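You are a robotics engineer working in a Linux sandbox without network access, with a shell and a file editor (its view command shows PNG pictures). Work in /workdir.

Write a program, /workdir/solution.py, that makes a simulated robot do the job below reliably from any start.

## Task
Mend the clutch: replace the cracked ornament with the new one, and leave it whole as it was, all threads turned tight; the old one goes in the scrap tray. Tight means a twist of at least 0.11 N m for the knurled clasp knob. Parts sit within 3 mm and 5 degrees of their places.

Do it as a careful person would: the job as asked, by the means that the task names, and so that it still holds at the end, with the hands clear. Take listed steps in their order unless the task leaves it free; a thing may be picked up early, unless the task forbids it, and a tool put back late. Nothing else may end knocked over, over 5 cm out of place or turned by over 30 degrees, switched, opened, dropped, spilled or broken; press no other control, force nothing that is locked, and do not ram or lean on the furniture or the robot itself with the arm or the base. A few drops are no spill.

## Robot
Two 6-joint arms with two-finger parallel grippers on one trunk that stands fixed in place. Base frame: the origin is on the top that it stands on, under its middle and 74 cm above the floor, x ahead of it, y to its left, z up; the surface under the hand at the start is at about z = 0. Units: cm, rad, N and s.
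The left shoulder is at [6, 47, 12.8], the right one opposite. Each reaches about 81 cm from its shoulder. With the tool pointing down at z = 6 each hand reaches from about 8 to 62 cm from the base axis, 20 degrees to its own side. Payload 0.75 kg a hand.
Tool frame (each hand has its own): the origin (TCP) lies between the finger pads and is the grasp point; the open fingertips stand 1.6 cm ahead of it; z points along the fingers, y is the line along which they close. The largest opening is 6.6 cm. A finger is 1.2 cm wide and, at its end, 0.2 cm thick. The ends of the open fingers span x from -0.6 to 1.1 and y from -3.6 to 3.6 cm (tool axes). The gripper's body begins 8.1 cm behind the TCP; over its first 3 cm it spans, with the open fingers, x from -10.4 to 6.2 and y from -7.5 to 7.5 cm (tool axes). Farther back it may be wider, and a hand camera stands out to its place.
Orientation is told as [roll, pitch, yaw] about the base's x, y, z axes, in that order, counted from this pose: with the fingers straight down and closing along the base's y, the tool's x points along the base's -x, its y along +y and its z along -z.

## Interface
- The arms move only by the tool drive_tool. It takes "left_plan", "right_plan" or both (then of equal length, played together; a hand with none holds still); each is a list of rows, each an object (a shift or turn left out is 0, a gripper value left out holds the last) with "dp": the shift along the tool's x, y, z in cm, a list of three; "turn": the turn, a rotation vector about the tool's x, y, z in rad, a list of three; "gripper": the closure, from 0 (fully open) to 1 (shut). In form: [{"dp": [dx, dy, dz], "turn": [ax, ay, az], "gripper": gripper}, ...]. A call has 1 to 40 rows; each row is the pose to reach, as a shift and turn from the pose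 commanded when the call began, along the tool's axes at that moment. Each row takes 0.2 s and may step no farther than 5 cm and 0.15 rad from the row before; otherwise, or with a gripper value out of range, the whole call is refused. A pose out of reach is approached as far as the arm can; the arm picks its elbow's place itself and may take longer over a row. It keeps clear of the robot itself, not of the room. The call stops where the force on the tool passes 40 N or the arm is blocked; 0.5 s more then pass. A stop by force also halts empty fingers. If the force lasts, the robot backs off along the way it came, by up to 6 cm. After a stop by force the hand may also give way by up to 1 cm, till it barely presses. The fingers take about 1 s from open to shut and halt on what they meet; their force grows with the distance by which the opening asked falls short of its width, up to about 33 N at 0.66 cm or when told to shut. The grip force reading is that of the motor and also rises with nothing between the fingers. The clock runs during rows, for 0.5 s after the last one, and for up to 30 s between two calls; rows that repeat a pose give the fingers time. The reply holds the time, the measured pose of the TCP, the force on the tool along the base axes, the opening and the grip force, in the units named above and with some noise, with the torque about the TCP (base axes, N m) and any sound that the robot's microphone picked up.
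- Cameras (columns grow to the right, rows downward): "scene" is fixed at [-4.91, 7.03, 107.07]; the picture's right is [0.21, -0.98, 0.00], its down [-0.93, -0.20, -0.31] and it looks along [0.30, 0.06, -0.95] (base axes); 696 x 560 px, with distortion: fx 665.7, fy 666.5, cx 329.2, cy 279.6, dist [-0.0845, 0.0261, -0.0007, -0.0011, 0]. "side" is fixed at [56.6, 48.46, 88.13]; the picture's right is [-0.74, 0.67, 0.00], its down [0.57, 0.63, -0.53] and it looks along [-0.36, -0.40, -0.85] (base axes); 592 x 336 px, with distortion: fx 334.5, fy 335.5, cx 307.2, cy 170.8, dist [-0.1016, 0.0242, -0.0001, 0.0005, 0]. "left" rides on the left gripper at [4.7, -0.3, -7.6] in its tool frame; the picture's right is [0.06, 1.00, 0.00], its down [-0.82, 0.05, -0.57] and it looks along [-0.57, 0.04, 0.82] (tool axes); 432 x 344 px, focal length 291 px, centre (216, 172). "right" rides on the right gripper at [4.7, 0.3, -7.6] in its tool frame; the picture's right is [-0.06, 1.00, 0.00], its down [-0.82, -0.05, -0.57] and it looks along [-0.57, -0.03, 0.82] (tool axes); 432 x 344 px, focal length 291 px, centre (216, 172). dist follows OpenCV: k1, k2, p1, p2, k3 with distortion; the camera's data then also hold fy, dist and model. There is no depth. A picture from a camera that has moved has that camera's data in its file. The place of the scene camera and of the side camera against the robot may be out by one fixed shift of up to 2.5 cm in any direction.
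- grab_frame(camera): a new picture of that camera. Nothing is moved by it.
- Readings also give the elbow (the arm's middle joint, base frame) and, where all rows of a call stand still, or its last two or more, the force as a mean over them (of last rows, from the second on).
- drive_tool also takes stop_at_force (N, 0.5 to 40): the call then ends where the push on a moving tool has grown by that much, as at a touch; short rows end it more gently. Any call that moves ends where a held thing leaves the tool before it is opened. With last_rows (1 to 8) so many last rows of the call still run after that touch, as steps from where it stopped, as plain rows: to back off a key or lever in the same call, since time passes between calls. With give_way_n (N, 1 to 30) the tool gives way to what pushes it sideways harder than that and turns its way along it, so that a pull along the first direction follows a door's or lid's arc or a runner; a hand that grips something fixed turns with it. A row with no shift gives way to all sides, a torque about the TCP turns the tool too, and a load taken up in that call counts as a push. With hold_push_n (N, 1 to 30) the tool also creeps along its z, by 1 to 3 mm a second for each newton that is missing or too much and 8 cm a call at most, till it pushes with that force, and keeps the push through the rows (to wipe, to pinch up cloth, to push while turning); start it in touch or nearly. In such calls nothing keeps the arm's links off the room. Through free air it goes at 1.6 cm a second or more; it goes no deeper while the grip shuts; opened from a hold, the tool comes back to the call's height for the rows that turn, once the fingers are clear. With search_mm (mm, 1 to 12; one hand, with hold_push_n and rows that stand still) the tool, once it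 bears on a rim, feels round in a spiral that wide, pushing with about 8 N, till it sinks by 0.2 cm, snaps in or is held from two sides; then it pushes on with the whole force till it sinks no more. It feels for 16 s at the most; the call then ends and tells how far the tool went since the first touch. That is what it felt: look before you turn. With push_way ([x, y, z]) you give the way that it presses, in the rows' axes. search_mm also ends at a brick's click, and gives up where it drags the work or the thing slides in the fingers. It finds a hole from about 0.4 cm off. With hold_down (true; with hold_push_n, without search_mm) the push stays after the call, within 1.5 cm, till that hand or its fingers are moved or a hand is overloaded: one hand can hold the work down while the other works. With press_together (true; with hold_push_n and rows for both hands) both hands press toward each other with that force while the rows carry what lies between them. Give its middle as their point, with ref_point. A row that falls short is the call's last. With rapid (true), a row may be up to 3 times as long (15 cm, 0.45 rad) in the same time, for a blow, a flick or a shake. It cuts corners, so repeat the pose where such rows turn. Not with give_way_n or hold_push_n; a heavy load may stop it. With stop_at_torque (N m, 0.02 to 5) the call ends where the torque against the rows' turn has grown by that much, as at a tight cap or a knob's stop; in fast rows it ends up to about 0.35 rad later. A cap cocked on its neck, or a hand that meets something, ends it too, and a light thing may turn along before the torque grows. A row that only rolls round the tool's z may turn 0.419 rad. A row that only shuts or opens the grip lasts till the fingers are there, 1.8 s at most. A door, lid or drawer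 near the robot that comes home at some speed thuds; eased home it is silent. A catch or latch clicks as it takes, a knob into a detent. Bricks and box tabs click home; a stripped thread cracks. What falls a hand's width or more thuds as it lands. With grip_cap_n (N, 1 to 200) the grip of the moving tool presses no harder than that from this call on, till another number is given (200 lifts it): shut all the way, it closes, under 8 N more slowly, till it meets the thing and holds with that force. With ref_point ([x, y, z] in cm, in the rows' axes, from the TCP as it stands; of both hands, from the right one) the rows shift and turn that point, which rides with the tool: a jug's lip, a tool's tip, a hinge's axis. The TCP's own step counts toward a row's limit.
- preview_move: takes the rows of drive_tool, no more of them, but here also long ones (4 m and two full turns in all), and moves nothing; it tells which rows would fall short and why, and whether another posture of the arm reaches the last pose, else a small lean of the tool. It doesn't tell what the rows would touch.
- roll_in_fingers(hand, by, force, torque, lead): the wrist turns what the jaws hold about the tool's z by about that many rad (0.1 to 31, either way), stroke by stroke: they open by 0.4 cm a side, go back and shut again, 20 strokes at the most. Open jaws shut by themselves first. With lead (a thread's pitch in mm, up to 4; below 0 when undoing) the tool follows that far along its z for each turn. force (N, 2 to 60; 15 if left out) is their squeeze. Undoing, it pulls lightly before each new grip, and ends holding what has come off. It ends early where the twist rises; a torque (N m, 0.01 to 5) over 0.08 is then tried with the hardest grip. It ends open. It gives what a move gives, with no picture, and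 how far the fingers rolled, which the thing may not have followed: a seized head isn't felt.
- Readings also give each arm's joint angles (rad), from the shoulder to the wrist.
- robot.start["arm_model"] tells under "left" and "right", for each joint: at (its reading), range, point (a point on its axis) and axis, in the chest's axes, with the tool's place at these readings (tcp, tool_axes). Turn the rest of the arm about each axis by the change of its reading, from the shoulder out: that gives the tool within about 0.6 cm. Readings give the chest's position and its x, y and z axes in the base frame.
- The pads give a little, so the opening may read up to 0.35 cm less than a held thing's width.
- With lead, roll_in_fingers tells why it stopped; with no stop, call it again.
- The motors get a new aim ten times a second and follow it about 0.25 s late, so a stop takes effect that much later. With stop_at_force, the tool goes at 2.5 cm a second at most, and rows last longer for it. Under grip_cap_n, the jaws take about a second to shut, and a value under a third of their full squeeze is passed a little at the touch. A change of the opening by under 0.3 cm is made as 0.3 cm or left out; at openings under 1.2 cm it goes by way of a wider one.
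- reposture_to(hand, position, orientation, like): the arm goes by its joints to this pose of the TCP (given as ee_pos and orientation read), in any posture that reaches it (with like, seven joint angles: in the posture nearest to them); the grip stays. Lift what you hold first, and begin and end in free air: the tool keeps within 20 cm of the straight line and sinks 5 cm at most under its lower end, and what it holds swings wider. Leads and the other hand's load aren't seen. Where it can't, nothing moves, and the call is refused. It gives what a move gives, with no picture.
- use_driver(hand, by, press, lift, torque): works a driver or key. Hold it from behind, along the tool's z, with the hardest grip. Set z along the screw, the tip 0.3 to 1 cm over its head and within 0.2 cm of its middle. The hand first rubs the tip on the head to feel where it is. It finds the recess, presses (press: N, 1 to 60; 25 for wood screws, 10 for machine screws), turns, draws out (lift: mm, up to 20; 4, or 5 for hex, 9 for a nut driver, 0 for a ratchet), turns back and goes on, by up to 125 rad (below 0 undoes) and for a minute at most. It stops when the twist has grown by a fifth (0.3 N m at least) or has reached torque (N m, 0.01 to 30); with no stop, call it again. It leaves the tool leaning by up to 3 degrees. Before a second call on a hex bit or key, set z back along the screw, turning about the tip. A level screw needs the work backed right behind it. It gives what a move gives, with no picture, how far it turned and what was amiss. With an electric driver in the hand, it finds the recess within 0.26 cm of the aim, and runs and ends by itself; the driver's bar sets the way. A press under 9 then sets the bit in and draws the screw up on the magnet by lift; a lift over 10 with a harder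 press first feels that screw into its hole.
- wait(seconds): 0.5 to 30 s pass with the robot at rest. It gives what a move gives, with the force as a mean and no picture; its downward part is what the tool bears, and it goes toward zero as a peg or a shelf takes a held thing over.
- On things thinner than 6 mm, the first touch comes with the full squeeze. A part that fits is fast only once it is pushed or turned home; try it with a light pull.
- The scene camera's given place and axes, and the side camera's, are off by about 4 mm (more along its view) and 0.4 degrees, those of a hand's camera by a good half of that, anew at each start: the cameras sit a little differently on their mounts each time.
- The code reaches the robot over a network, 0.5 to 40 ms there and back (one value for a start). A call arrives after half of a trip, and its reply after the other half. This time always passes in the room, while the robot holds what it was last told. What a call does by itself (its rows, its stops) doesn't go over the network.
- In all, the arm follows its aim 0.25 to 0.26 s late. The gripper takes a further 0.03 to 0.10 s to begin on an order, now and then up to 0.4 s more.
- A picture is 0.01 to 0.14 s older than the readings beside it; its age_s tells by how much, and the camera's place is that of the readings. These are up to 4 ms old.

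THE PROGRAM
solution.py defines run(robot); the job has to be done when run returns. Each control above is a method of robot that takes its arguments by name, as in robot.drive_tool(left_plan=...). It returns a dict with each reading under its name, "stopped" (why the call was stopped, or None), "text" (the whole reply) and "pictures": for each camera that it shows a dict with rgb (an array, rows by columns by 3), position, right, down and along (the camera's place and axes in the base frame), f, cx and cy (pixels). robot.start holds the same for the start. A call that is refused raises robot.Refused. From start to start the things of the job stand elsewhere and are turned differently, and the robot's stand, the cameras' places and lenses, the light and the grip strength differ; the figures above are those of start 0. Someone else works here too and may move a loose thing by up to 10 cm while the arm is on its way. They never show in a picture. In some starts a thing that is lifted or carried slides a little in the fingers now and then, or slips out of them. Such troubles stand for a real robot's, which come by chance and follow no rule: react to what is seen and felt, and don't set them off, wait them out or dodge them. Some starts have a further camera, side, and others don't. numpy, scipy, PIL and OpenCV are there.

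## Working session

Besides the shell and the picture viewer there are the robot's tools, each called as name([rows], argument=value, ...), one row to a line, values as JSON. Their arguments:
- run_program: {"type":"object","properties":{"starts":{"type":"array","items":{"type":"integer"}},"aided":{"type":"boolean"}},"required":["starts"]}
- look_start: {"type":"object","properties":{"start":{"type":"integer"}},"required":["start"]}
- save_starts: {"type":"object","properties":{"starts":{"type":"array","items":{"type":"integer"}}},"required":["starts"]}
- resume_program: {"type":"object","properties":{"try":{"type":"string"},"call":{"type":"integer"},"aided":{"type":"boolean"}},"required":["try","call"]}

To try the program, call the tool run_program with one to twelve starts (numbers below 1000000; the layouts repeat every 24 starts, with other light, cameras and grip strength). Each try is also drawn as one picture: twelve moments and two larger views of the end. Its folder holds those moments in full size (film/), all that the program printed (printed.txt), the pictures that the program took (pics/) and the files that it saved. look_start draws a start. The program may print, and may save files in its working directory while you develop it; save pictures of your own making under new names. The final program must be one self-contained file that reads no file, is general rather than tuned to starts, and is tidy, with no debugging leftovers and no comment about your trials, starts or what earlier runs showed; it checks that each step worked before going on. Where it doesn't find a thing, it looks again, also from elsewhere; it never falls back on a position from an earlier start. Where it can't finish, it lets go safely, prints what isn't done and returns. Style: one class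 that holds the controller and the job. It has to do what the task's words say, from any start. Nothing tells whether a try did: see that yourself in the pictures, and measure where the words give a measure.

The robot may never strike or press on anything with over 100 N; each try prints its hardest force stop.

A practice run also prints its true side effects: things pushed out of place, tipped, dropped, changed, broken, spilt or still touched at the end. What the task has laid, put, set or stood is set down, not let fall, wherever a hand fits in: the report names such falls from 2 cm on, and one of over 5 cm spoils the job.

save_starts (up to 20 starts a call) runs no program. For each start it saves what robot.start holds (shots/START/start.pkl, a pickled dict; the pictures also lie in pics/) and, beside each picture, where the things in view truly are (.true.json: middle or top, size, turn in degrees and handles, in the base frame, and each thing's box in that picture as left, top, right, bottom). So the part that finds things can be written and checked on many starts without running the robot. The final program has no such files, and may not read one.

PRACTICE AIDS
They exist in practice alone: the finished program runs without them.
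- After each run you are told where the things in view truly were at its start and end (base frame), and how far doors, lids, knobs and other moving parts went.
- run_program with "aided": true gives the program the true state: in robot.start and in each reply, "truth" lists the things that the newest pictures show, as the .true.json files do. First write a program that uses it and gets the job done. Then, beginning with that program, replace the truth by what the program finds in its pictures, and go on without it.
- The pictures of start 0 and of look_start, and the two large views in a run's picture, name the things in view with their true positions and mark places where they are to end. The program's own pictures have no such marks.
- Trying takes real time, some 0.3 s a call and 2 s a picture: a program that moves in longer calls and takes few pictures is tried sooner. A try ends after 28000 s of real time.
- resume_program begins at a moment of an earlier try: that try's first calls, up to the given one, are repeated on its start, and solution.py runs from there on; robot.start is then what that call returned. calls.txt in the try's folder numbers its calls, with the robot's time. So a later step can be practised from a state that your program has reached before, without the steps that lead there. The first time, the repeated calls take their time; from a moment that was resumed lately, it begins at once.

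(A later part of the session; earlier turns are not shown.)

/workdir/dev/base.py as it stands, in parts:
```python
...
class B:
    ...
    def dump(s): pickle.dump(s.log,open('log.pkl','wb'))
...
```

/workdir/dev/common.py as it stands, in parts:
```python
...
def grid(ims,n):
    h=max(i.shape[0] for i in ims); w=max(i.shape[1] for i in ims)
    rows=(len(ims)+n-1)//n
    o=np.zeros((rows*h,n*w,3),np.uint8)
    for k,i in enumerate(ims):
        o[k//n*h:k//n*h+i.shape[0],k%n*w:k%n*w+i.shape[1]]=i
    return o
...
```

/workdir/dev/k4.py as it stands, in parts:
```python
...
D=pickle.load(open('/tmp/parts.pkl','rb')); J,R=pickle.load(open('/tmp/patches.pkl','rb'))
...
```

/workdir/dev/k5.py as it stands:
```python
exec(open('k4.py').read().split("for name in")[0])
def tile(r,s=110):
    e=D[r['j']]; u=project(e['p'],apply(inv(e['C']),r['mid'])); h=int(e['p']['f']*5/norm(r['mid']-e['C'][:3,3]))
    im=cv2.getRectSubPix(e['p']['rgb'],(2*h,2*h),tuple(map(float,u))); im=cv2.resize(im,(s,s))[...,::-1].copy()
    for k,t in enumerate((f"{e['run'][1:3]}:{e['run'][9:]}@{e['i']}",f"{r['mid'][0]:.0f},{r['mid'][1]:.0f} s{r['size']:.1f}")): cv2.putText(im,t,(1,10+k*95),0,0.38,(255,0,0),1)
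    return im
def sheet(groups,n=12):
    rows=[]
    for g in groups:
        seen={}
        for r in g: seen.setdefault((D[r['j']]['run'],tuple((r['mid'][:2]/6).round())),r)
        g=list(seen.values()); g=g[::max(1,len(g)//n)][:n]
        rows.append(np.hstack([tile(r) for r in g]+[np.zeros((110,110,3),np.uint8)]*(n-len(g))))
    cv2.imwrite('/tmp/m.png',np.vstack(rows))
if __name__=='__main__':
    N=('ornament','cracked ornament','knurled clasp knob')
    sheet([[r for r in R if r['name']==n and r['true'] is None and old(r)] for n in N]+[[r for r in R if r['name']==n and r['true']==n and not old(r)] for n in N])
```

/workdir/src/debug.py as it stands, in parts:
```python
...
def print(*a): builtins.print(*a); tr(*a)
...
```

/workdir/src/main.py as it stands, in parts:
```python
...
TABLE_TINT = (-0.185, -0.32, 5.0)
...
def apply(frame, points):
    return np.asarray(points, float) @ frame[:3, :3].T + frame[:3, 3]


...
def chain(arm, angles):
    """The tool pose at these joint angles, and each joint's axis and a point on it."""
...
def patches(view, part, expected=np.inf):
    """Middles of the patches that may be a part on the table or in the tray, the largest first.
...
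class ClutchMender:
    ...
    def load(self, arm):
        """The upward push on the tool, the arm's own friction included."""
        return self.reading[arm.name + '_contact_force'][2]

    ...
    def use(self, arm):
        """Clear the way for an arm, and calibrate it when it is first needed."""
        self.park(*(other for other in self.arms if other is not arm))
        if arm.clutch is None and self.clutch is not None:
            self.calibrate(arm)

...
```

View /tmp/m.png

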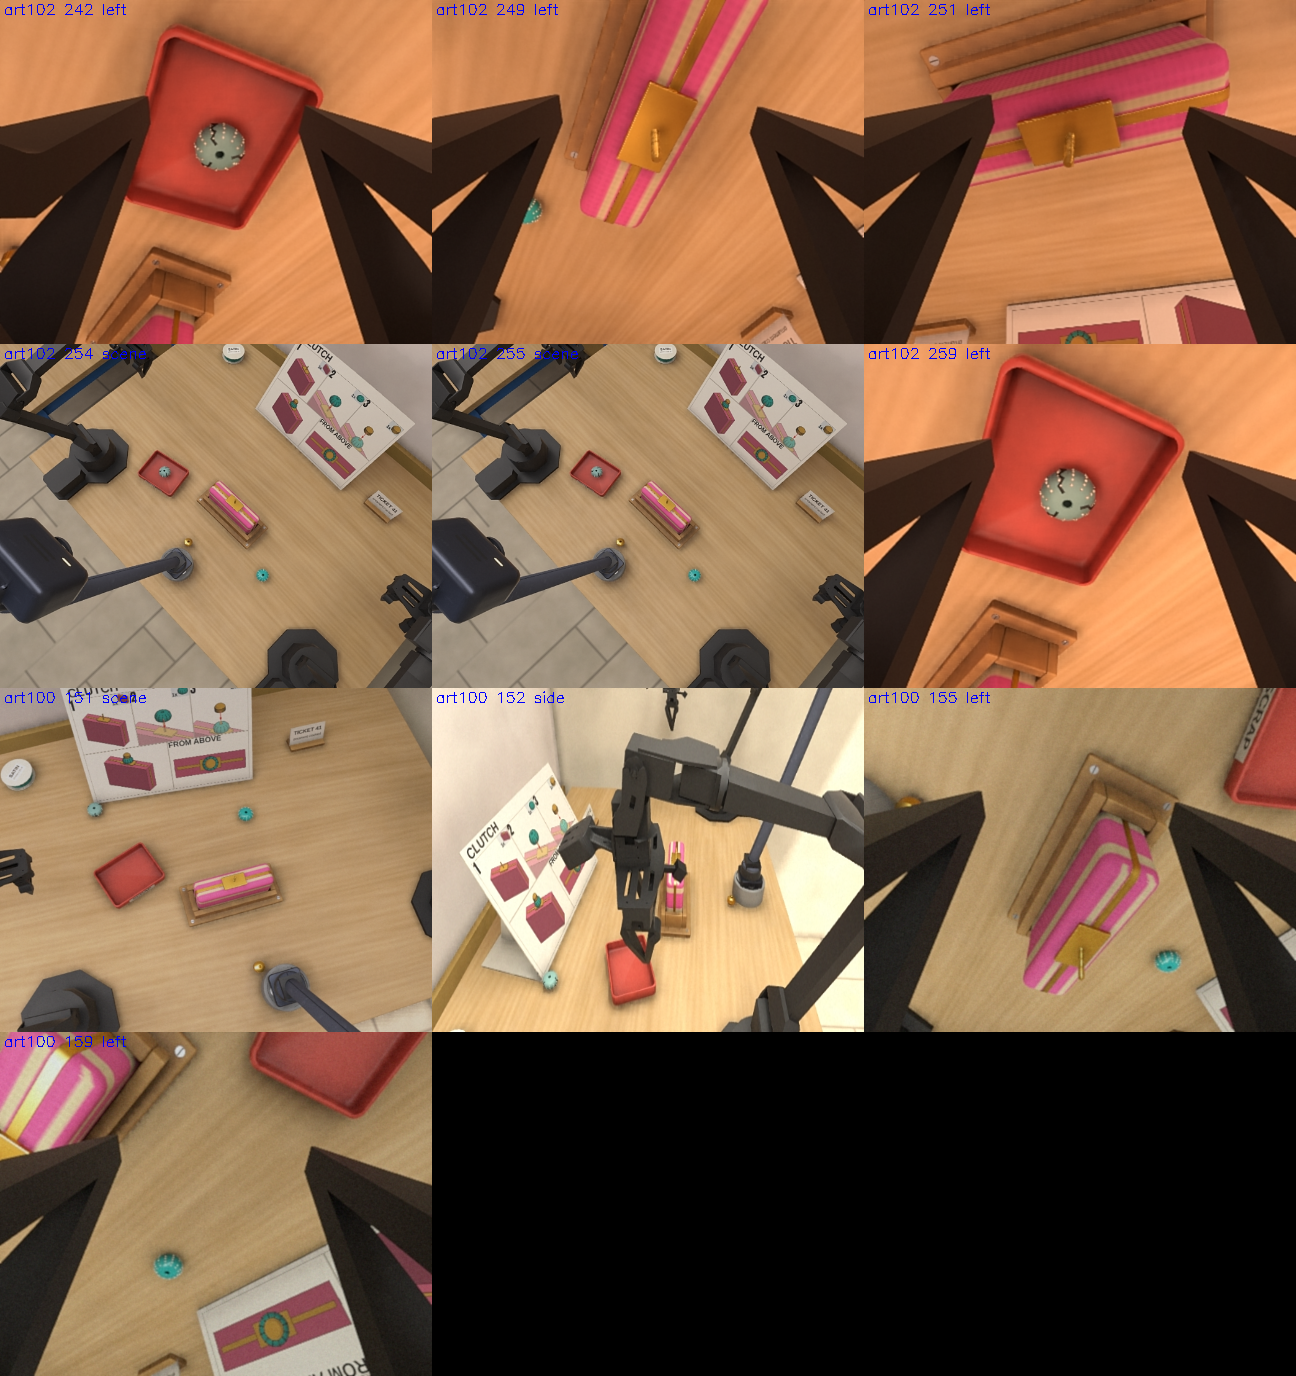

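```bash
cd /workdir; cat dev/k1.py dev/k2.py; cat dev/k3.py | head -30; ls -la /tmp/*.pkl; ls shots | wc -l; du -sh runs; df -h /workdir | tail -1
```

```text
"""dataset: views of loose parts on the table or in the tray, with truth"""
import sys,pickle,glob,warnings; warnings.simplefilter('ignore')
sys.path.insert(0,'/workdir/src')
from main import *
out=[]
for d in sorted(glob.glob('/workdir/runs/034_*')+glob.glob('/workdir/runs/033_*')+glob.glob('/workdir/runs/031_*')+glob.glob('/workdir/runs/029_*')+glob.glob('/workdir/runs/028_*')):
    L=pickle.load(open(d+'/log.pkl','rb')); job=pickle.load(open(d+'/job.pkl','rb')); arms={a.name:a for a in job['arms']}
    log=[e for e in L if e[0]!='state']; last=log[0][2]; cnt=0
    cl=next(t for n,k,r in log for t in r.get('truth',[]) if t['name']=='box clutch' and 'centre' in t)['centre']
    for i,(n,k,r) in enumerate(log):
        if 'left_ee_pos' in r: last=r
        if n!='grab_frame': continue
        cam=k['camera']; p=r['pictures'][cam]; T={t['name']:t for t in r.get('truth',[]) if 'centre' in t}
        T={k:np.array(v['centre']) for k,v in T.items() if k in ('ornament','cracked ornament','knurled clasp knob') and -1<v['centre'][2]<1.6}
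        if not T: continue
        if cam in arms:
            a=arms[cam]
            if a.clutch is None: continue
            C=forward(a,np.array(last[cam+'_joint angles'])[a.joints]*a.signs+a.offsets)@a.mount; off=a.clutch[:3,3]-(cl[0],cl[1],12.1)
            if C[2,3]<12: continue
        else: C=pose(job['skew'])@camera_pose(p); off=(job['clutch'][:3,3]-(cl[0],cl[1],12.1))*(1,1,0)
        out.append(dict(run=d.split('/')[-1],i=i,cam=cam,p=p,C=C,T={k:v+off for k,v in T.items()},off=off))
pickle.dump(out,open('/tmp/parts.pkl','wb')); print(len(out))
import sys,pickle,warnings; warnings.simplefilter('ignore')
sys.path.insert(0,'/workdir/src')
from main import *
np.set_printoptions(precision=2,suppress=True,linewidth=170)
D=pickle.load(open('/tmp/parts.pkl','rb')); R=[]
for e in D:
    for name in ('ornament','cracked ornament'):
        if name not in e['T']: continue
        c=e['T'][name]; u=project(e['p'],apply(inv(e['C']),c))
        if not ((u>15)&(u<np.array(e['p']['rgb'].shape[1::-1])-15)).all(): continue
        v=overhead(e['p'],e['C'],c,14,0.15); t=v.tints
        m=((t[...,0]>0.15)&(t[...,1]>0)&(t[...,2]>-1.2)&(norm(v.points-c,axis=-1)<4)).astype(np.uint8)
        paper=coloured(v,'paper'); m&=1-paper
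        if m.sum()*0.15**2<5: continue
        q=t[m>0]; R.append((name,e['cam'] in('left','right'),e['run'],e['i'],*np.median(q,0),np.percentile(q[:,0],80),(q[:,0]>0.63).mean()))
pickle.dump(R,open('/tmp/R.pkl','wb'))
for name in ('ornament','cracked ornament'):
    for hand in (False,True):
        A=np.array([r[4:] for r in R if r[0]==name and r[1]==hand]); print(name,'hand' if hand else 'fixed',len(A))
        for j,l in enumerate(('g/r','b/g','bright','g/r p80','share')): print('   ',l,np.percentile(A[:,j],[0,1,5,50,95,99,100]))
"""features of all colour patches, labelled by truth"""
import sys,pickle,warnings; warnings.simplefilter('ignore')
sys.path.insert(0,'/workdir/src')
from main import *
from multiprocessing import Pool
D=pickle.load(open('/tmp/parts.pkl','rb'))
P={'ornament':('turquoise',3.6),'cracked ornament':('teal',3.6),'knurled clasp knob':('gold',2.45)}
def work(j):
    e=D[j]; hand=e['cam'] in ('left','right'); C=e['C']
    if hand:
        c=C[:3,3]+C[:3,2]*(1-C[2,3])/min(C[2,2],-0.3); view=overhead(e['p'],C,(*c[:2],1+e['off'][2]),26,0.15)
    else: view=overhead(e['p'],C,(25,0,1),48,0.15)
    paper,wood,red,pink,tq=(coloured(view,k) for k in ('paper','wood','red','pink','turquoise')); pr=printed(view); rows=[]
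    for name,(colour,width) in P.items():
        mask=cv2.morphologyEx(coloured(view,colour),cv2.MORPH_CLOSE,disc(view,0.6))
        count,labels,stats,cen=cv2.connectedComponentsWithStats(mask); sizes=stats[:,4]*(view.cell/width)**2
        for l in range(1,count):
            if not 0.12<sizes[l]<4: continue
            cx,cy=cen[l].round().astype(int); s=np.s_[max(cy-40,0):cy+41,max(cx-40,0):cx+41]
            mid=view.points[cy,cx]; rad=norm(view.points[s]-mid,axis=-1)/width; ins,ar=rad<0.4,abs(rad-1)<0.3
            true=[k for k,v in e['T'].items() if norm((v-mid)[:2])<2.2]
            rows.append(dict(j=j,name=name,hand=hand,true=true[0] if true else None,mid=mid,size=sizes[l],fill=mask[s][ins].mean(),paper=paper[s][ar].mean(),wood=wood[s][ar].mean(),red=red[s][ar].mean(),pink=pink[s][ar].mean(),tq=tq[s][ins].mean(),pr=pr[s][ar].mean(),slant=norm((mid-C[:3,3])[:2])/C[2,3]))
    return rows
if __name__=='__main__':
    J=[j for j,e in enumerate(D) if e['C'][2,3]>13 and (e['cam'] in('scene','side') or j%2==0 or e['run'][:3]=='034')]
    with Pool(2) as p: R=sum(p.map(work,J,20),[])
    pickle.dump((J,R),open('/tmp/patches.pkl','wb')); print(len(J),len(R))
-rw-r--r-- 1 agent agent     132031 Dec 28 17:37 /tmp/R.pkl
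-rw-r--r-- 1 agent agent 1221253274 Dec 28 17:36 /tmp/parts.pkl
-rw-r--r-- 1 agent agent    2605890 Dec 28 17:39 /tmp/patches.pkl
-rw-r--r-- 1 agent agent     157042 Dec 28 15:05 /tmp/s9.pkl
-rw-r--r-- 1 agent agent     259160 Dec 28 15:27 /tmp/spotfits.pkl
-rw-r--r-- 1 agent agent  403283860 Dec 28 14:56 /tmp/spots.pkl
-rw-r--r-- 1 agent agent  407108804 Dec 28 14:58 /tmp/watch.pkl
40
8.6G	runs
/dev/vda        252G   13G   69G  16% /
```

```bash
cd /workdir; ls runs/034_start102/pics | head -8; cat > dev/w1.py <<'E'
import sys,glob,re,pickle
sys.path.insert(0,'/workdir/src')
from main import *
from PIL import Image
np.set_printoptions(precision=2,suppress=True,linewidth=170)
seen={}
for d in sorted(glob.glob('/workdir/runs/*_start*'))+sorted(glob.glob('/workdir/shots/*')):
    s=int(re.findall(r'(\d+)$',d)[0])
    for cam in ('scene','side','left','right'):
        fs=sorted(glob.glob(f'{d}/pics/*_{cam}.png'))
        if (s,cam) in seen and seen[s,cam][1]>=len(fs) or not fs: continue
        T=[]
        for f in fs[:6]:
            im=np.log(cv2.resize(np.array(Image.open(f).convert('RGB')),None,fx=.25,fy=.25,interpolation=cv2.INTER_AREA).astype(float)+8).reshape(-1,3)
            t=np.c_[im[:,1]-im[:,0],im[:,2]-im[:,1],im.max(1)]-TABLE_TINT
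            T.append(t[(t[:,2]>-0.7)&(abs(t[:,0])<0.35)&(t[:,1]<0.2)&(t[:,1]>-0.35)])
        T=np.concatenate(T); m=np.median(T,0)
        for _ in range(5): m=np.median(T[norm((T-m)[:,:2],axis=1)<0.08],0)
        seen[s,cam]=(m,len(fs))
pickle.dump(seen,open('/tmp/tints.pkl','wb'))
for cam in ('scene','side','left','right'):
    A=np.array([v[0] for k,v in seen.items() if k[1]==cam]); K=[k[0] for k in seen if k[1]==cam]
    print(cam,len(A),'mean',np.nanmean(A,0),'sd',np.nanstd(A,0),'min',np.nanmin(A,0),'max',np.nanmax(A,0),[K[i] for i in np.nanargmin(A,0)],[K[i] for i in np.nanargmax(A,0)])
import matplotlib; matplotlib.use('Agg'); import matplotlib.pyplot as plt
plt.figure(figsize=(7,6))
for cam in ('scene','side','left','right'):
    A=np.array([v[0] for k,v in seen.items() if k[1]==cam]); plt.plot(A[:,0],A[:,1],'.',label=cam)
plt.legend(); plt.grid(); plt.savefig('/tmp/m.png')
E
python3 dev/w1.py 2>&1 | tail
```

```text
000_left.json
000_left.png
000_right.json
000_right.png
000_scene.json
000_scene.png
000_side.json
000_side.png
scene 105 mean [-0.    0.    0.27] sd [0.03 0.04 0.18] min [-0.19 -0.12 -0.31] max [0.1  0.11 0.56] [44, 44, 38] [83, 69, 74]
side 105 mean [0.03 0.04 0.28] sd [0.05 0.07 0.17] min [-0.2  -0.1  -0.38] max [0.13 0.18 0.57] [3, 3, 86] [54, 52, 47]
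left 105 mean [-0.  -0.   0.3] sd [0.04 0.04 0.1 ] min [-0.22 -0.14 -0.12] max [0.1  0.11 0.5 ] [102, 102, 47] [73, 13, 44]
right 105 mean [0.01 0.01 0.31] sd [0.04 0.06 0.12] min [-0.06 -0.09  0.02] max [0.17 0.18 0.57] [94, 9, 5] [17, 55, 17]
Traceback (most recent call last):
  File "/workdir/dev/w1.py", line 24, in <module>
    import matplotlib; matplotlib.use('Agg'); import matplotlib.pyplot as plt
    ^^^^^^^^^^^^^^^^^
ModuleNotFoundError: No module named 'matplotlib'
```

```bash
cd /workdir; cat > /tmp/x.py <<'E'
import pickle,glob,numpy as np,cv2
S=pickle.load(open('/tmp/tints.pkl','rb'))
K=sorted(S,key=lambda k:-np.linalg.norm(S[k][0][:2]))[:30]
ims=[]
for s,cam in K:
    ds=sorted(glob.glob(f'/workdir/runs/*_start{s}')+glob.glob(f'/workdir/shots/{s}'),key=lambda d:len(glob.glob(f'{d}/pics/*_{cam}.png')))
    fs=sorted(glob.glob(f'{ds[-1]}/pics/*_{cam}.png')); im=cv2.resize(cv2.imread(fs[min(2,len(fs)-1)]),(216,172),interpolation=cv2.INTER_AREA)
    cv2.putText(im,f'{s} {cam} {S[s,cam][0][:2].round(2)}',(2,12),0,0.42,(255,0,0),1); ims.append(im)
cv2.imwrite('/tmp/m.png',np.vstack([np.hstack(ims[i:i+6]) for i in range(0,30,6)]))
E
python3 /tmp/x.py
```

```text
(no output)
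```

View /tmp/m.png

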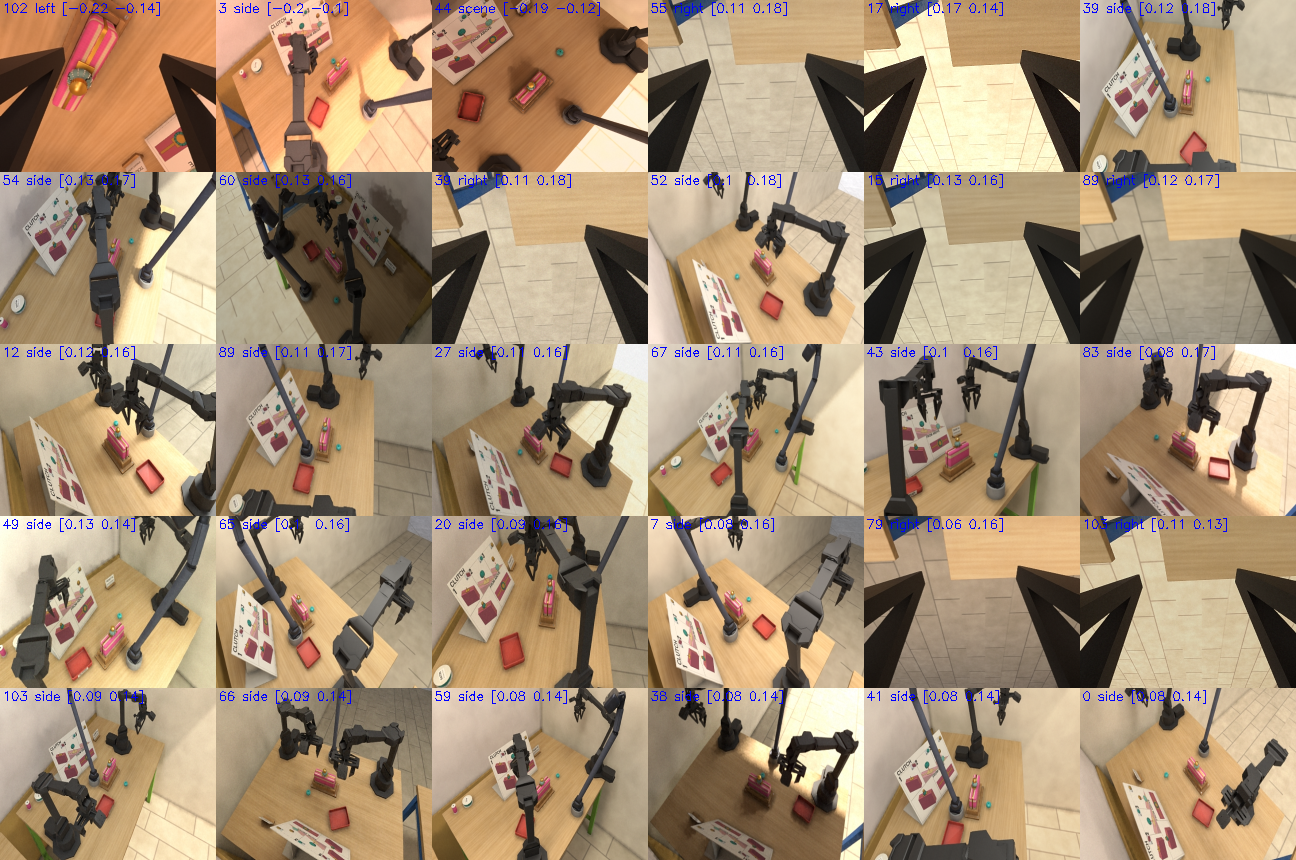

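```bash
cd /workdir; cp src/main.py src/main_v9.py; cat > dev/k6.py <<'E'
import sys,pickle,collections
sys.path.insert(0,'/workdir/src')
from main import *
np.set_printoptions(precision=2,suppress=True,linewidth=170)
J,R=pickle.load(open('/tmp/patches.pkl','rb'))
base=lambda r:0.3<r['size']<1.6 and r['fill']>0.6 and norm(r['mid'])<65
rules={'old':lambda r:r['paper']<0.2 and r['wood']+r['red']>0.3,
'pr.5':lambda r:r['pr']<0.5 and r['wood']+r['red']>0.3,
'pr.6':lambda r:r['pr']<0.6 and r['wood']+r['red']>0.25,
'paper.5':lambda r:r['paper']<0.5 and r['wood']+r['red']>0.3,
'pr.5 pink':lambda r:r['pr']<0.5 and r['wood']+r['red']+r['pink']>0.3,
'any':lambda r:True}
for name in ('ornament','cracked ornament','knurled clasp knob'):
    for hand in (False,True):
        A=[r for r in R if r['name']==name and r['hand']==hand and base(r) and (name!='cracked ornament' or r['tq']<0.1)]
        print(name,'hand' if hand else 'fixed',{k:(sum(f(r) for r in A if r['true']==name),sum(f(r) for r in A if r['true']!=name and r['pink']<0.08),sum(f(r) for r in A if r['true']!=name and r['pink']>=0.08)) for k,f in rules.items()})
E
python3 dev/k6.py
```

```text
ornament fixed {'old': (np.int64(282), np.int64(4), np.int64(8)), 'pr.5': (np.int64(282), np.int64(4), np.int64(8)), 'pr.6': (np.int64(282), np.int64(4), np.int64(9)), 'paper.5': (np.int64(282), np.int64(4), np.int64(8)), 'pr.5 pink': (np.int64(282), np.int64(4), np.int64(9)), 'any': (282, 43, 9)}
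ornament hand {'old': (np.int64(323), 0, np.int64(0)), 'pr.5': (np.int64(323), 0, np.int64(0)), 'pr.6': (np.int64(324), 0, np.int64(0)), 'paper.5': (np.int64(323), 0, np.int64(0)), 'pr.5 pink': (np.int64(324), 0, np.int64(93)), 'any': (326, 0, 114)}
cracked ornament fixed {'old': (np.int64(82), np.int64(5), np.int64(36)), 'pr.5': (np.int64(109), np.int64(5), np.int64(36)), 'pr.6': (np.int64(109), np.int64(5), np.int64(36)), 'paper.5': (np.int64(109), np.int64(5), np.int64(36)), 'pr.5 pink': (np.int64(109), np.int64(5), np.int64(36)), 'any': (109, 82, 36)}
cracked ornament hand {'old': (np.int64(107), np.int64(7), np.int64(6)), 'pr.5': (np.int64(128), np.int64(7), np.int64(6)), 'pr.6': (np.int64(130), np.int64(7), np.int64(12)), 'paper.5': (np.int64(128), np.int64(7), np.int64(6)), 'pr.5 pink': (np.int64(128), np.int64(7), np.int64(94)), 'any': (130, 7, 111)}
knurled clasp knob fixed {'old': (np.int64(133), np.int64(63), np.int64(37)), 'pr.5': (np.int64(133), np.int64(63), np.int64(37)), 'pr.6': (np.int64(133), np.int64(63), np.int64(55)), 'paper.5': (np.int64(133), np.int64(63), np.int64(37)), 'pr.5 pink': (np.int64(133), np.int64(63), np.int64(67)), 'any': (133, 207, 143)}
knurled clasp knob hand {'old': (np.int64(246), np.int64(15), np.int64(3)), 'pr.5': (np.int64(247), np.int64(16), np.int64(3)), 'pr.6': (np.int64(247), np.int64(16), np.int64(15)), 'paper.5': (np.int64(247), np.int64(16), np.int64(3)), 'pr.5 pink': (np.int64(247), np.int64(16), np.int64(108)), 'any': (249, 128, 123)}
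```

```bash
cd /workdir; cat > dev/k7.py <<'E'
import os; os.chdir('/workdir/dev')
exec(open('k5.py').read().split("if __name__")[0])
base=lambda r:0.3<r['size']<1.6 and r['fill']>0.6 and norm(r['mid'])<65 and r['pr']<0.5 and r['wood']+r['red']>0.3 and r['pink']<0.08 and r['true']!=r['name']
K='knurled clasp knob'
F=[r for r in R if r['name']==K and base(r) and not r['hand']]
print(collections.Counter((D[r['j']]['run'],D[r['j']]['cam'],tuple(r['mid'][:2].round())) for r in F))
sheet([F,[r for r in R if r['name']==K and base(r) and r['hand']],[r for r in R if r['name']=='ornament' and base(r)],[r for r in R if r['name']=='cracked ornament' and base(r) and r['tq']<0.1]])
E
python3 dev/k7.py | sed 's/np.float64//g'
```

```text
Counter({('028_start53', 'scene', ((29.0), (7.0))): 3, ('028_start59', 'scene', ((31.0), (13.0))): 3, ('028_start60', 'scene', ((33.0), (2.0))): 3, ('028_start61', 'scene', ((28.0), (-13.0))): 3, ('028_start62', 'scene', ((34.0), (-4.0))): 3, ('029_start59', 'scene', ((31.0), (13.0))): 3, ('029_start67', 'scene', ((34.0), (-2.0))): 3, ('029_start70', 'scene', ((30.0), (-9.0))): 3, ('029_start72', 'scene', ((24.0), (12.0))): 3, ('031_start83', 'scene', ((32.0), (10.0))): 3, ('031_start85', 'scene', ((29.0), (-15.0))): 3, ('031_start86', 'scene', ((35.0), (2.0))): 3, ('031_start91', 'scene', ((35.0), (-4.0))): 3, ('031_start93', 'scene', ((31.0), (2.0))): 3, ('034_start102', 'scene', ((29.0), (3.0))): 3, ('034_start97', 'scene', ((17.0), (6.0))): 3, ('034_start99', 'scene', ((34.0), (6.0))): 3, ('028_start44', 'scene', ((60.0), (-24.0))): 2, ('031_start89', 'scene', ((7.0), (13.0))): 2, ('031_start90', 'scene', ((28.0), (-3.0))): 2, ('033_start95', 'scene', ((32.0), (-2.0))): 2, ('031_start88', 'scene', ((16.0), (2.0))): 1, ('031_start89', 'scene', ((8.0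), (13.0))): 1, ('031_start90', 'scene', ((28.0), (-2.0))): 1, ('034_start95', 'scene', ((32.0), (-3.0))): 1})
```

View /tmp/m.png

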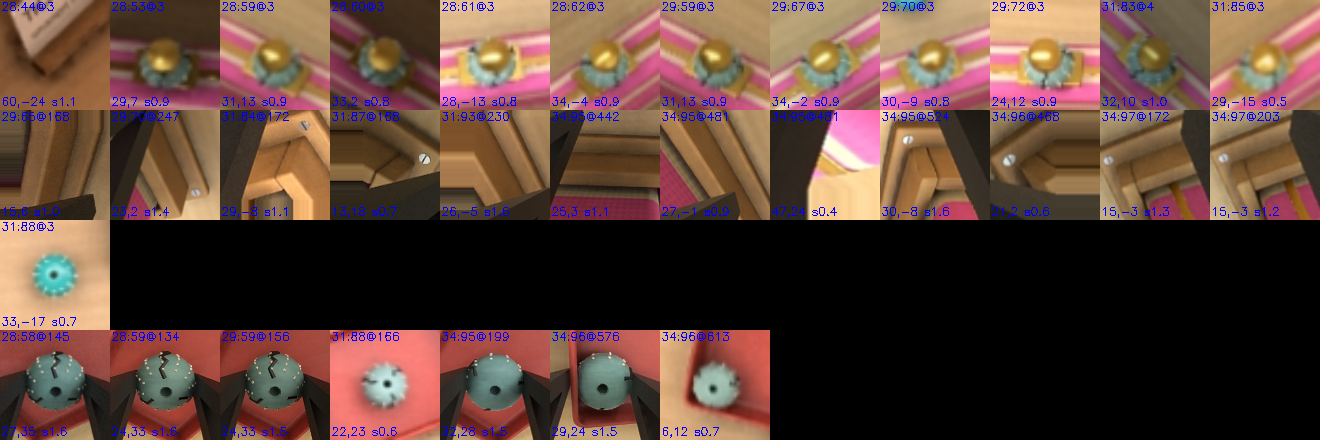

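```bash
cd /workdir; cat > dev/i2.py <<'E'
import sys,pickle,glob,warnings,re,collections; warnings.simplefilter('ignore')
sys.path.insert(0,'/workdir/src')
from main import *
np.set_printoptions(precision=1,suppress=True,linewidth=170)
mx=collections.defaultdict(float); near=[]
for d in sorted(glob.glob('/workdir/runs/03[0-4]_*')+glob.glob('/workdir/runs/029_*')):
    L=[e for e in pickle.load(open(d+'/log.pkl','rb')) if e[0]!='state']; job=pickle.load(open(d+'/job.pkl','rb')); s=int(re.findall(r'(\d+)$',d)[0]); m=99
    for i,(n,k,r) in enumerate(L):
        if n!='drive_tool': continue
        a=job['arms']['right_plan' in k]; q=np.array(r[a.name+'_joint angles'])[a.joints]*a.signs; F,_,J=chain(a,q); P=apply(F,job['hand_points']); dd=norm((P-a.points[0])[:,:2],axis=1)
        short=[v for key,v in r.items() if 'out of reach' in key]
        if 'blocked' in str(r['stopped']) or short: print(d[-12:],s%24,i,a.name,'elbow',J[2],'hand',dd.min().round(1),job['hand_points'][dd.argmin()],P[dd.argmin()],str(r['stopped'])[20:90],str(short)[10:60])
        else: mx[s%24,a.name]=max(mx[s%24,a.name],abs(J[2][1])); m=min(m,dd.min())
    near.append(round(m,1))
print({k:round(float(v),1) for k,v in sorted(mx.items()) if v>54}); print(sorted(map(float,near)))
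E
python3 dev/i2.py
```

```text
Traceback (most recent call last):
  File "/workdir/dev/i2.py", line 7, in <module>
    L=[e for e in pickle.load(open(d+'/log.pkl','rb')) if e[0]!='state']; job=pickle.load(open(d+'/job.pkl','rb')); s=int(re.findall(r'(\d+)$',d)[0]); m=99
                              ~~~~^^^^^^^^^^^^^^^^^^^
FileNotFoundError: [Errno 2] No such file or directory: '/workdir/runs/030_start73/log.pkl'
```

```bash
cd /workdir; sed -i 's#03\[0-4\]_#03[134]_#' dev/i2.py; python3 dev/i2.py
```

```text
034_start100 4 285 right elbow [ -6.1 -62.4  36.3] hand 3.5 [ 6.2  0.9 -8.1] [  8.2 -44.3  30.6] ight hand): the arm was blocked (upper arm on something outside); the  
034_start102 6 331 right elbow [  6.2 -46.5  43.4] hand 10.1 [  3.   -7.5 -12. ] [  6.  -36.9  15.3]  row 19: the arm would meet the robot's body; short
034_start102 6 353 right elbow [  6.1 -46.8  43.4] hand 9.6 [  3.   -7.5 -12. ] [  5.6 -37.4  15.6]  row 10: the arm would meet the robot's body; short
034_start102 6 381 right elbow [  6.3 -46.2  43.4] hand 9.9 [  3.   -7.5 -10.3] [  5.1 -37.2  14.2]  row 16: the arm would meet the robot's body; short
034_start102 6 403 right elbow [  6.1 -46.6  43.4] hand 9.8 [ 3.  -7.5 -8.7] [  4.1 -37.4  12.8]  row 19: the arm would meet the robot's body; short
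034_start102 6 425 right elbow [  6.2 -46.5  43.4] hand 9.5 [  3.   -7.5 -12. ] [  5.5 -37.5  15.6]  row 10: the arm would meet the robot's body; short
034_start102 6 453 right elbow [  6.3 -46.1  43.4] hand 9.9 [  3.   -7.5 -10.3] [  5.1 -37.1  14. ]  row 16: the arm would meet the robot's body; short
034_start102 6 475 right elbow [  6.2 -46.5  43.4] hand 9.9 [  3.   -7.5 -10.3] [  5.1 -37.1  14. ]  row 18: the arm would meet the robot's body; short
034_start102 6 497 right elbow [  6.2 -46.6  43.4] hand 9.7 [  3.   -7.5 -12. ] [  5.8 -37.3  15.6]  row 10: the arm would meet the robot's body; short
034_start102 6 525 right elbow [  6.2 -46.3  43.4] hand 9.9 [  3.   -7.5 -10.3] [  5.1 -37.1  14.1]  row 16: the arm would meet the robot's body; short
/034_start96 0 146 right elbow [  0.9 -57.2  41.2] hand 12.1 [ 6.2  2.8 -8.1] [  9.8 -35.5  28.7] ight hand): the arm was blocked (upper arm on something outside); the  
/034_start96 0 147 right elbow [  0.3 -57.2  41.1] hand 11.7 [ 6.2  0.9 -8.1] [ 11.2 -36.5  28.5] ght hand): the arm was blocked (upper arm on something outside); the c 
/034_start96 0 202 right elbow [  0.9 -57.2  41.2] hand 12.1 [ 6.2  2.8 -8.1] [  9.9 -35.6  28.3] ight hand): the arm was blocked (upper arm on something outside); the  
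/034_start96 0 204 right elbow [  0.5 -57.2  41.1] hand 11.7 [ 6.2  0.9 -8.1] [ 11.1 -36.5  28.7] ght hand): the arm was blocked (upper arm on something outside); the c 
/034_start96 0 279 right elbow [  0.7 -57.2  41.2] hand 12.1 [ 6.2  2.8 -8.1] [ 10.1 -35.6  28.3] ight hand): the arm was blocked (upper arm on something outside); the  
/034_start96 0 281 right elbow [  0.1 -57.2  41.1] hand 11.6 [ 6.2  0.9 -8.1] [ 11.3 -36.7  28.8] ght hand): the arm was blocked (upper arm on something outside); the c 
/034_start96 0 336 right elbow [  0.8 -57.2  41.2] hand 12.2 [  6.2   2.8 -12. ] [  9.9 -35.4  32.4] ight hand): the arm was blocked (upper arm on something outside); the  
/034_start96 0 338 right elbow [ -0.2 -57.2  41. ] hand 11.4 [ 6.2  0.9 -8.1] [ 11.5 -37.   28.8] ght hand): the arm was blocked; the commanded pose is now the measured 
/034_start96 0 393 right elbow [  0.7 -57.2  41.2] hand 12.1 [ 6.2  2.8 -8.1] [ 10.1 -35.6  28.1] ight hand): the arm was blocked (upper arm on something outside); the  
/034_start96 0 395 right elbow [ -0.1 -57.1  41. ] hand 11.6 [ 6.2  0.9 -8.1] [ 11.5 -36.7  28.9] ght hand): the arm was blocked (upper arm on something outside); the c 
/034_start96 0 880 right elbow [ -4.2 -57.2  39.8] hand 9.2 [  6.2  -0.9 -14. ] [ 13.  -41.   36.1] ght hand): the arm was blocked (upper arm on something outside); the c 
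/034_start96 0 887 right elbow [ -8.5 -57.6  37.6] hand 5.0 [  6.2   2.8 -14. ] [  9.  -42.9  38. ] ght hand): the arm was blocked (upper arm on something outside); the c 
/034_start96 0 942 right elbow [ -4.8 -57.3  39.5] hand 8.8 [  6.2  -0.9 -14. ] [ 13.  -41.6  36.2] ght hand): the arm was blocked (upper arm on something outside); the c 
/034_start96 0 949 right elbow [ -8.4 -57.6  37.6] hand 5.1 [  6.2   2.8 -14. ] [  9.  -42.8  38.3] ght hand): the arm was blocked (upper arm on something outside); the c 
/034_start96 0 1003 right elbow [ -4.6 -57.3  39.6] hand 8.9 [  6.2  -0.9 -14. ] [ 12.9 -41.3  36.1] ght hand): the arm was blocked (upper arm on something outside); the c 
/034_start96 0 1010 right elbow [ -8.5 -57.6  37.6] hand 5.0 [  6.2   2.8 -14. ] [  9.  -43.   38.2] ght hand): the arm was blocked (upper arm on something outside); the c 
/034_start96 0 1083 right elbow [ -4.3 -57.2  39.7] hand 9.1 [ 6.2 -0.9 -8.1] [ 13.2 -41.4  30. ] ght hand): the arm was blocked (upper arm on something outside); the c 
/034_start96 0 1090 right elbow [ -8.3 -57.6  37.7] hand 5.1 [  6.2   2.8 -14. ] [  9.1 -43.   38.2] ght hand): the arm was blocked (upper arm on something outside); the c 
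/034_start96 0 1145 right elbow [ -4.1 -57.2  39.8] hand 9.3 [  6.2  -0.9 -14. ] [ 13.1 -41.   36. ] ght hand): the arm was blocked (upper arm on something outside); the c 
/034_start96 0 1152 right elbow [ -8.5 -57.6  37.6] hand 5.0 [  6.2   2.8 -14. ] [  9.  -43.   38.2] ght hand): the arm was blocked (upper arm on something outside); the c 
/034_start96 0 1265 right elbow [ -4.3 -57.2  39.8] hand 9.2 [  6.2  -0.9 -14. ] [ 13.1 -41.1  35.9] ght hand): the arm was blocked (upper arm on something outside); the c 
/034_start96 0 1272 right elbow [ -8.6 -57.6  37.5] hand 4.9 [ 6.2  2.8 -8.1] [  9.2 -43.3  31.8] ight hand): the arm was blocked (upper arm on something outside); the  
/034_start97 1 370 right elbow [ -0.3 -63.4  37.8] hand 6.1 [  6.2  -0.9 -14. ] [  8.7 -41.5  34.6] ght hand): the arm was blocked (upper arm on something outside); the c 
/034_start97 1 429 right elbow [ -0.7 -63.4  37.8] hand 6.1 [  6.2  -0.9 -14. ] [  8.8 -41.6  34.6] ght hand): the arm was blocked (upper arm on something outside); the c 
/034_start97 1 504 right elbow [ -0.6 -63.4  37.8] hand 6.1 [  6.2  -0.9 -14. ] [  8.9 -41.7  34.9] ght hand): the arm was blocked (upper arm on something outside); the c 
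/034_start97 1 563 right elbow [ -0.6 -63.4  37.8] hand 6.1 [  6.2  -0.9 -14. ] [  8.9 -41.7  34.8] ght hand): the arm was blocked (upper arm on something outside); the c 
/034_start97 1 622 right elbow [ -0.2 -63.5  37.8] hand 6.2 [  6.2  -0.9 -14. ] [  8.8 -41.5  34.7] ght hand): the arm was blocked (upper arm on something outside); the c 
/034_start97 1 697 right elbow [ -0.4 -63.4  37.8] hand 5.9 [ 6.2 -0.9 -8.1] [  8.5 -41.6  28.7] ght hand): the arm was blocked (upper arm on something outside); the c 
{(0, 'left'): 67.6, (0, 'right'): 57.3, (1, 'left'): 67.6, (1, 'right'): 59.6, (3, 'left'): 55.7, (4, 'left'): 67.6, (4, 'right'): 59.2, (5, 'left'): 55.5, (6, 'left'): 58.4, (6, 'right'): 65.8, (11, 'left'): 57.1, (14, 'left'): 56.3, (19, 'right'): 58.4}
[2.4, 2.6, 2.9, 3.0, 8.3, 8.4, 8.7, 9.6, 10.3, 10.9, 12.4, 13.6, 14.5, 14.6, 14.6, 14.7, 14.7, 14.7, 14.8, 14.8, 14.9, 14.9, 15.0, 15.0, 15.0, 15.1, 15.2, 15.2, 15.4, 15.5, 15.5, 15.7, 15.8]
```

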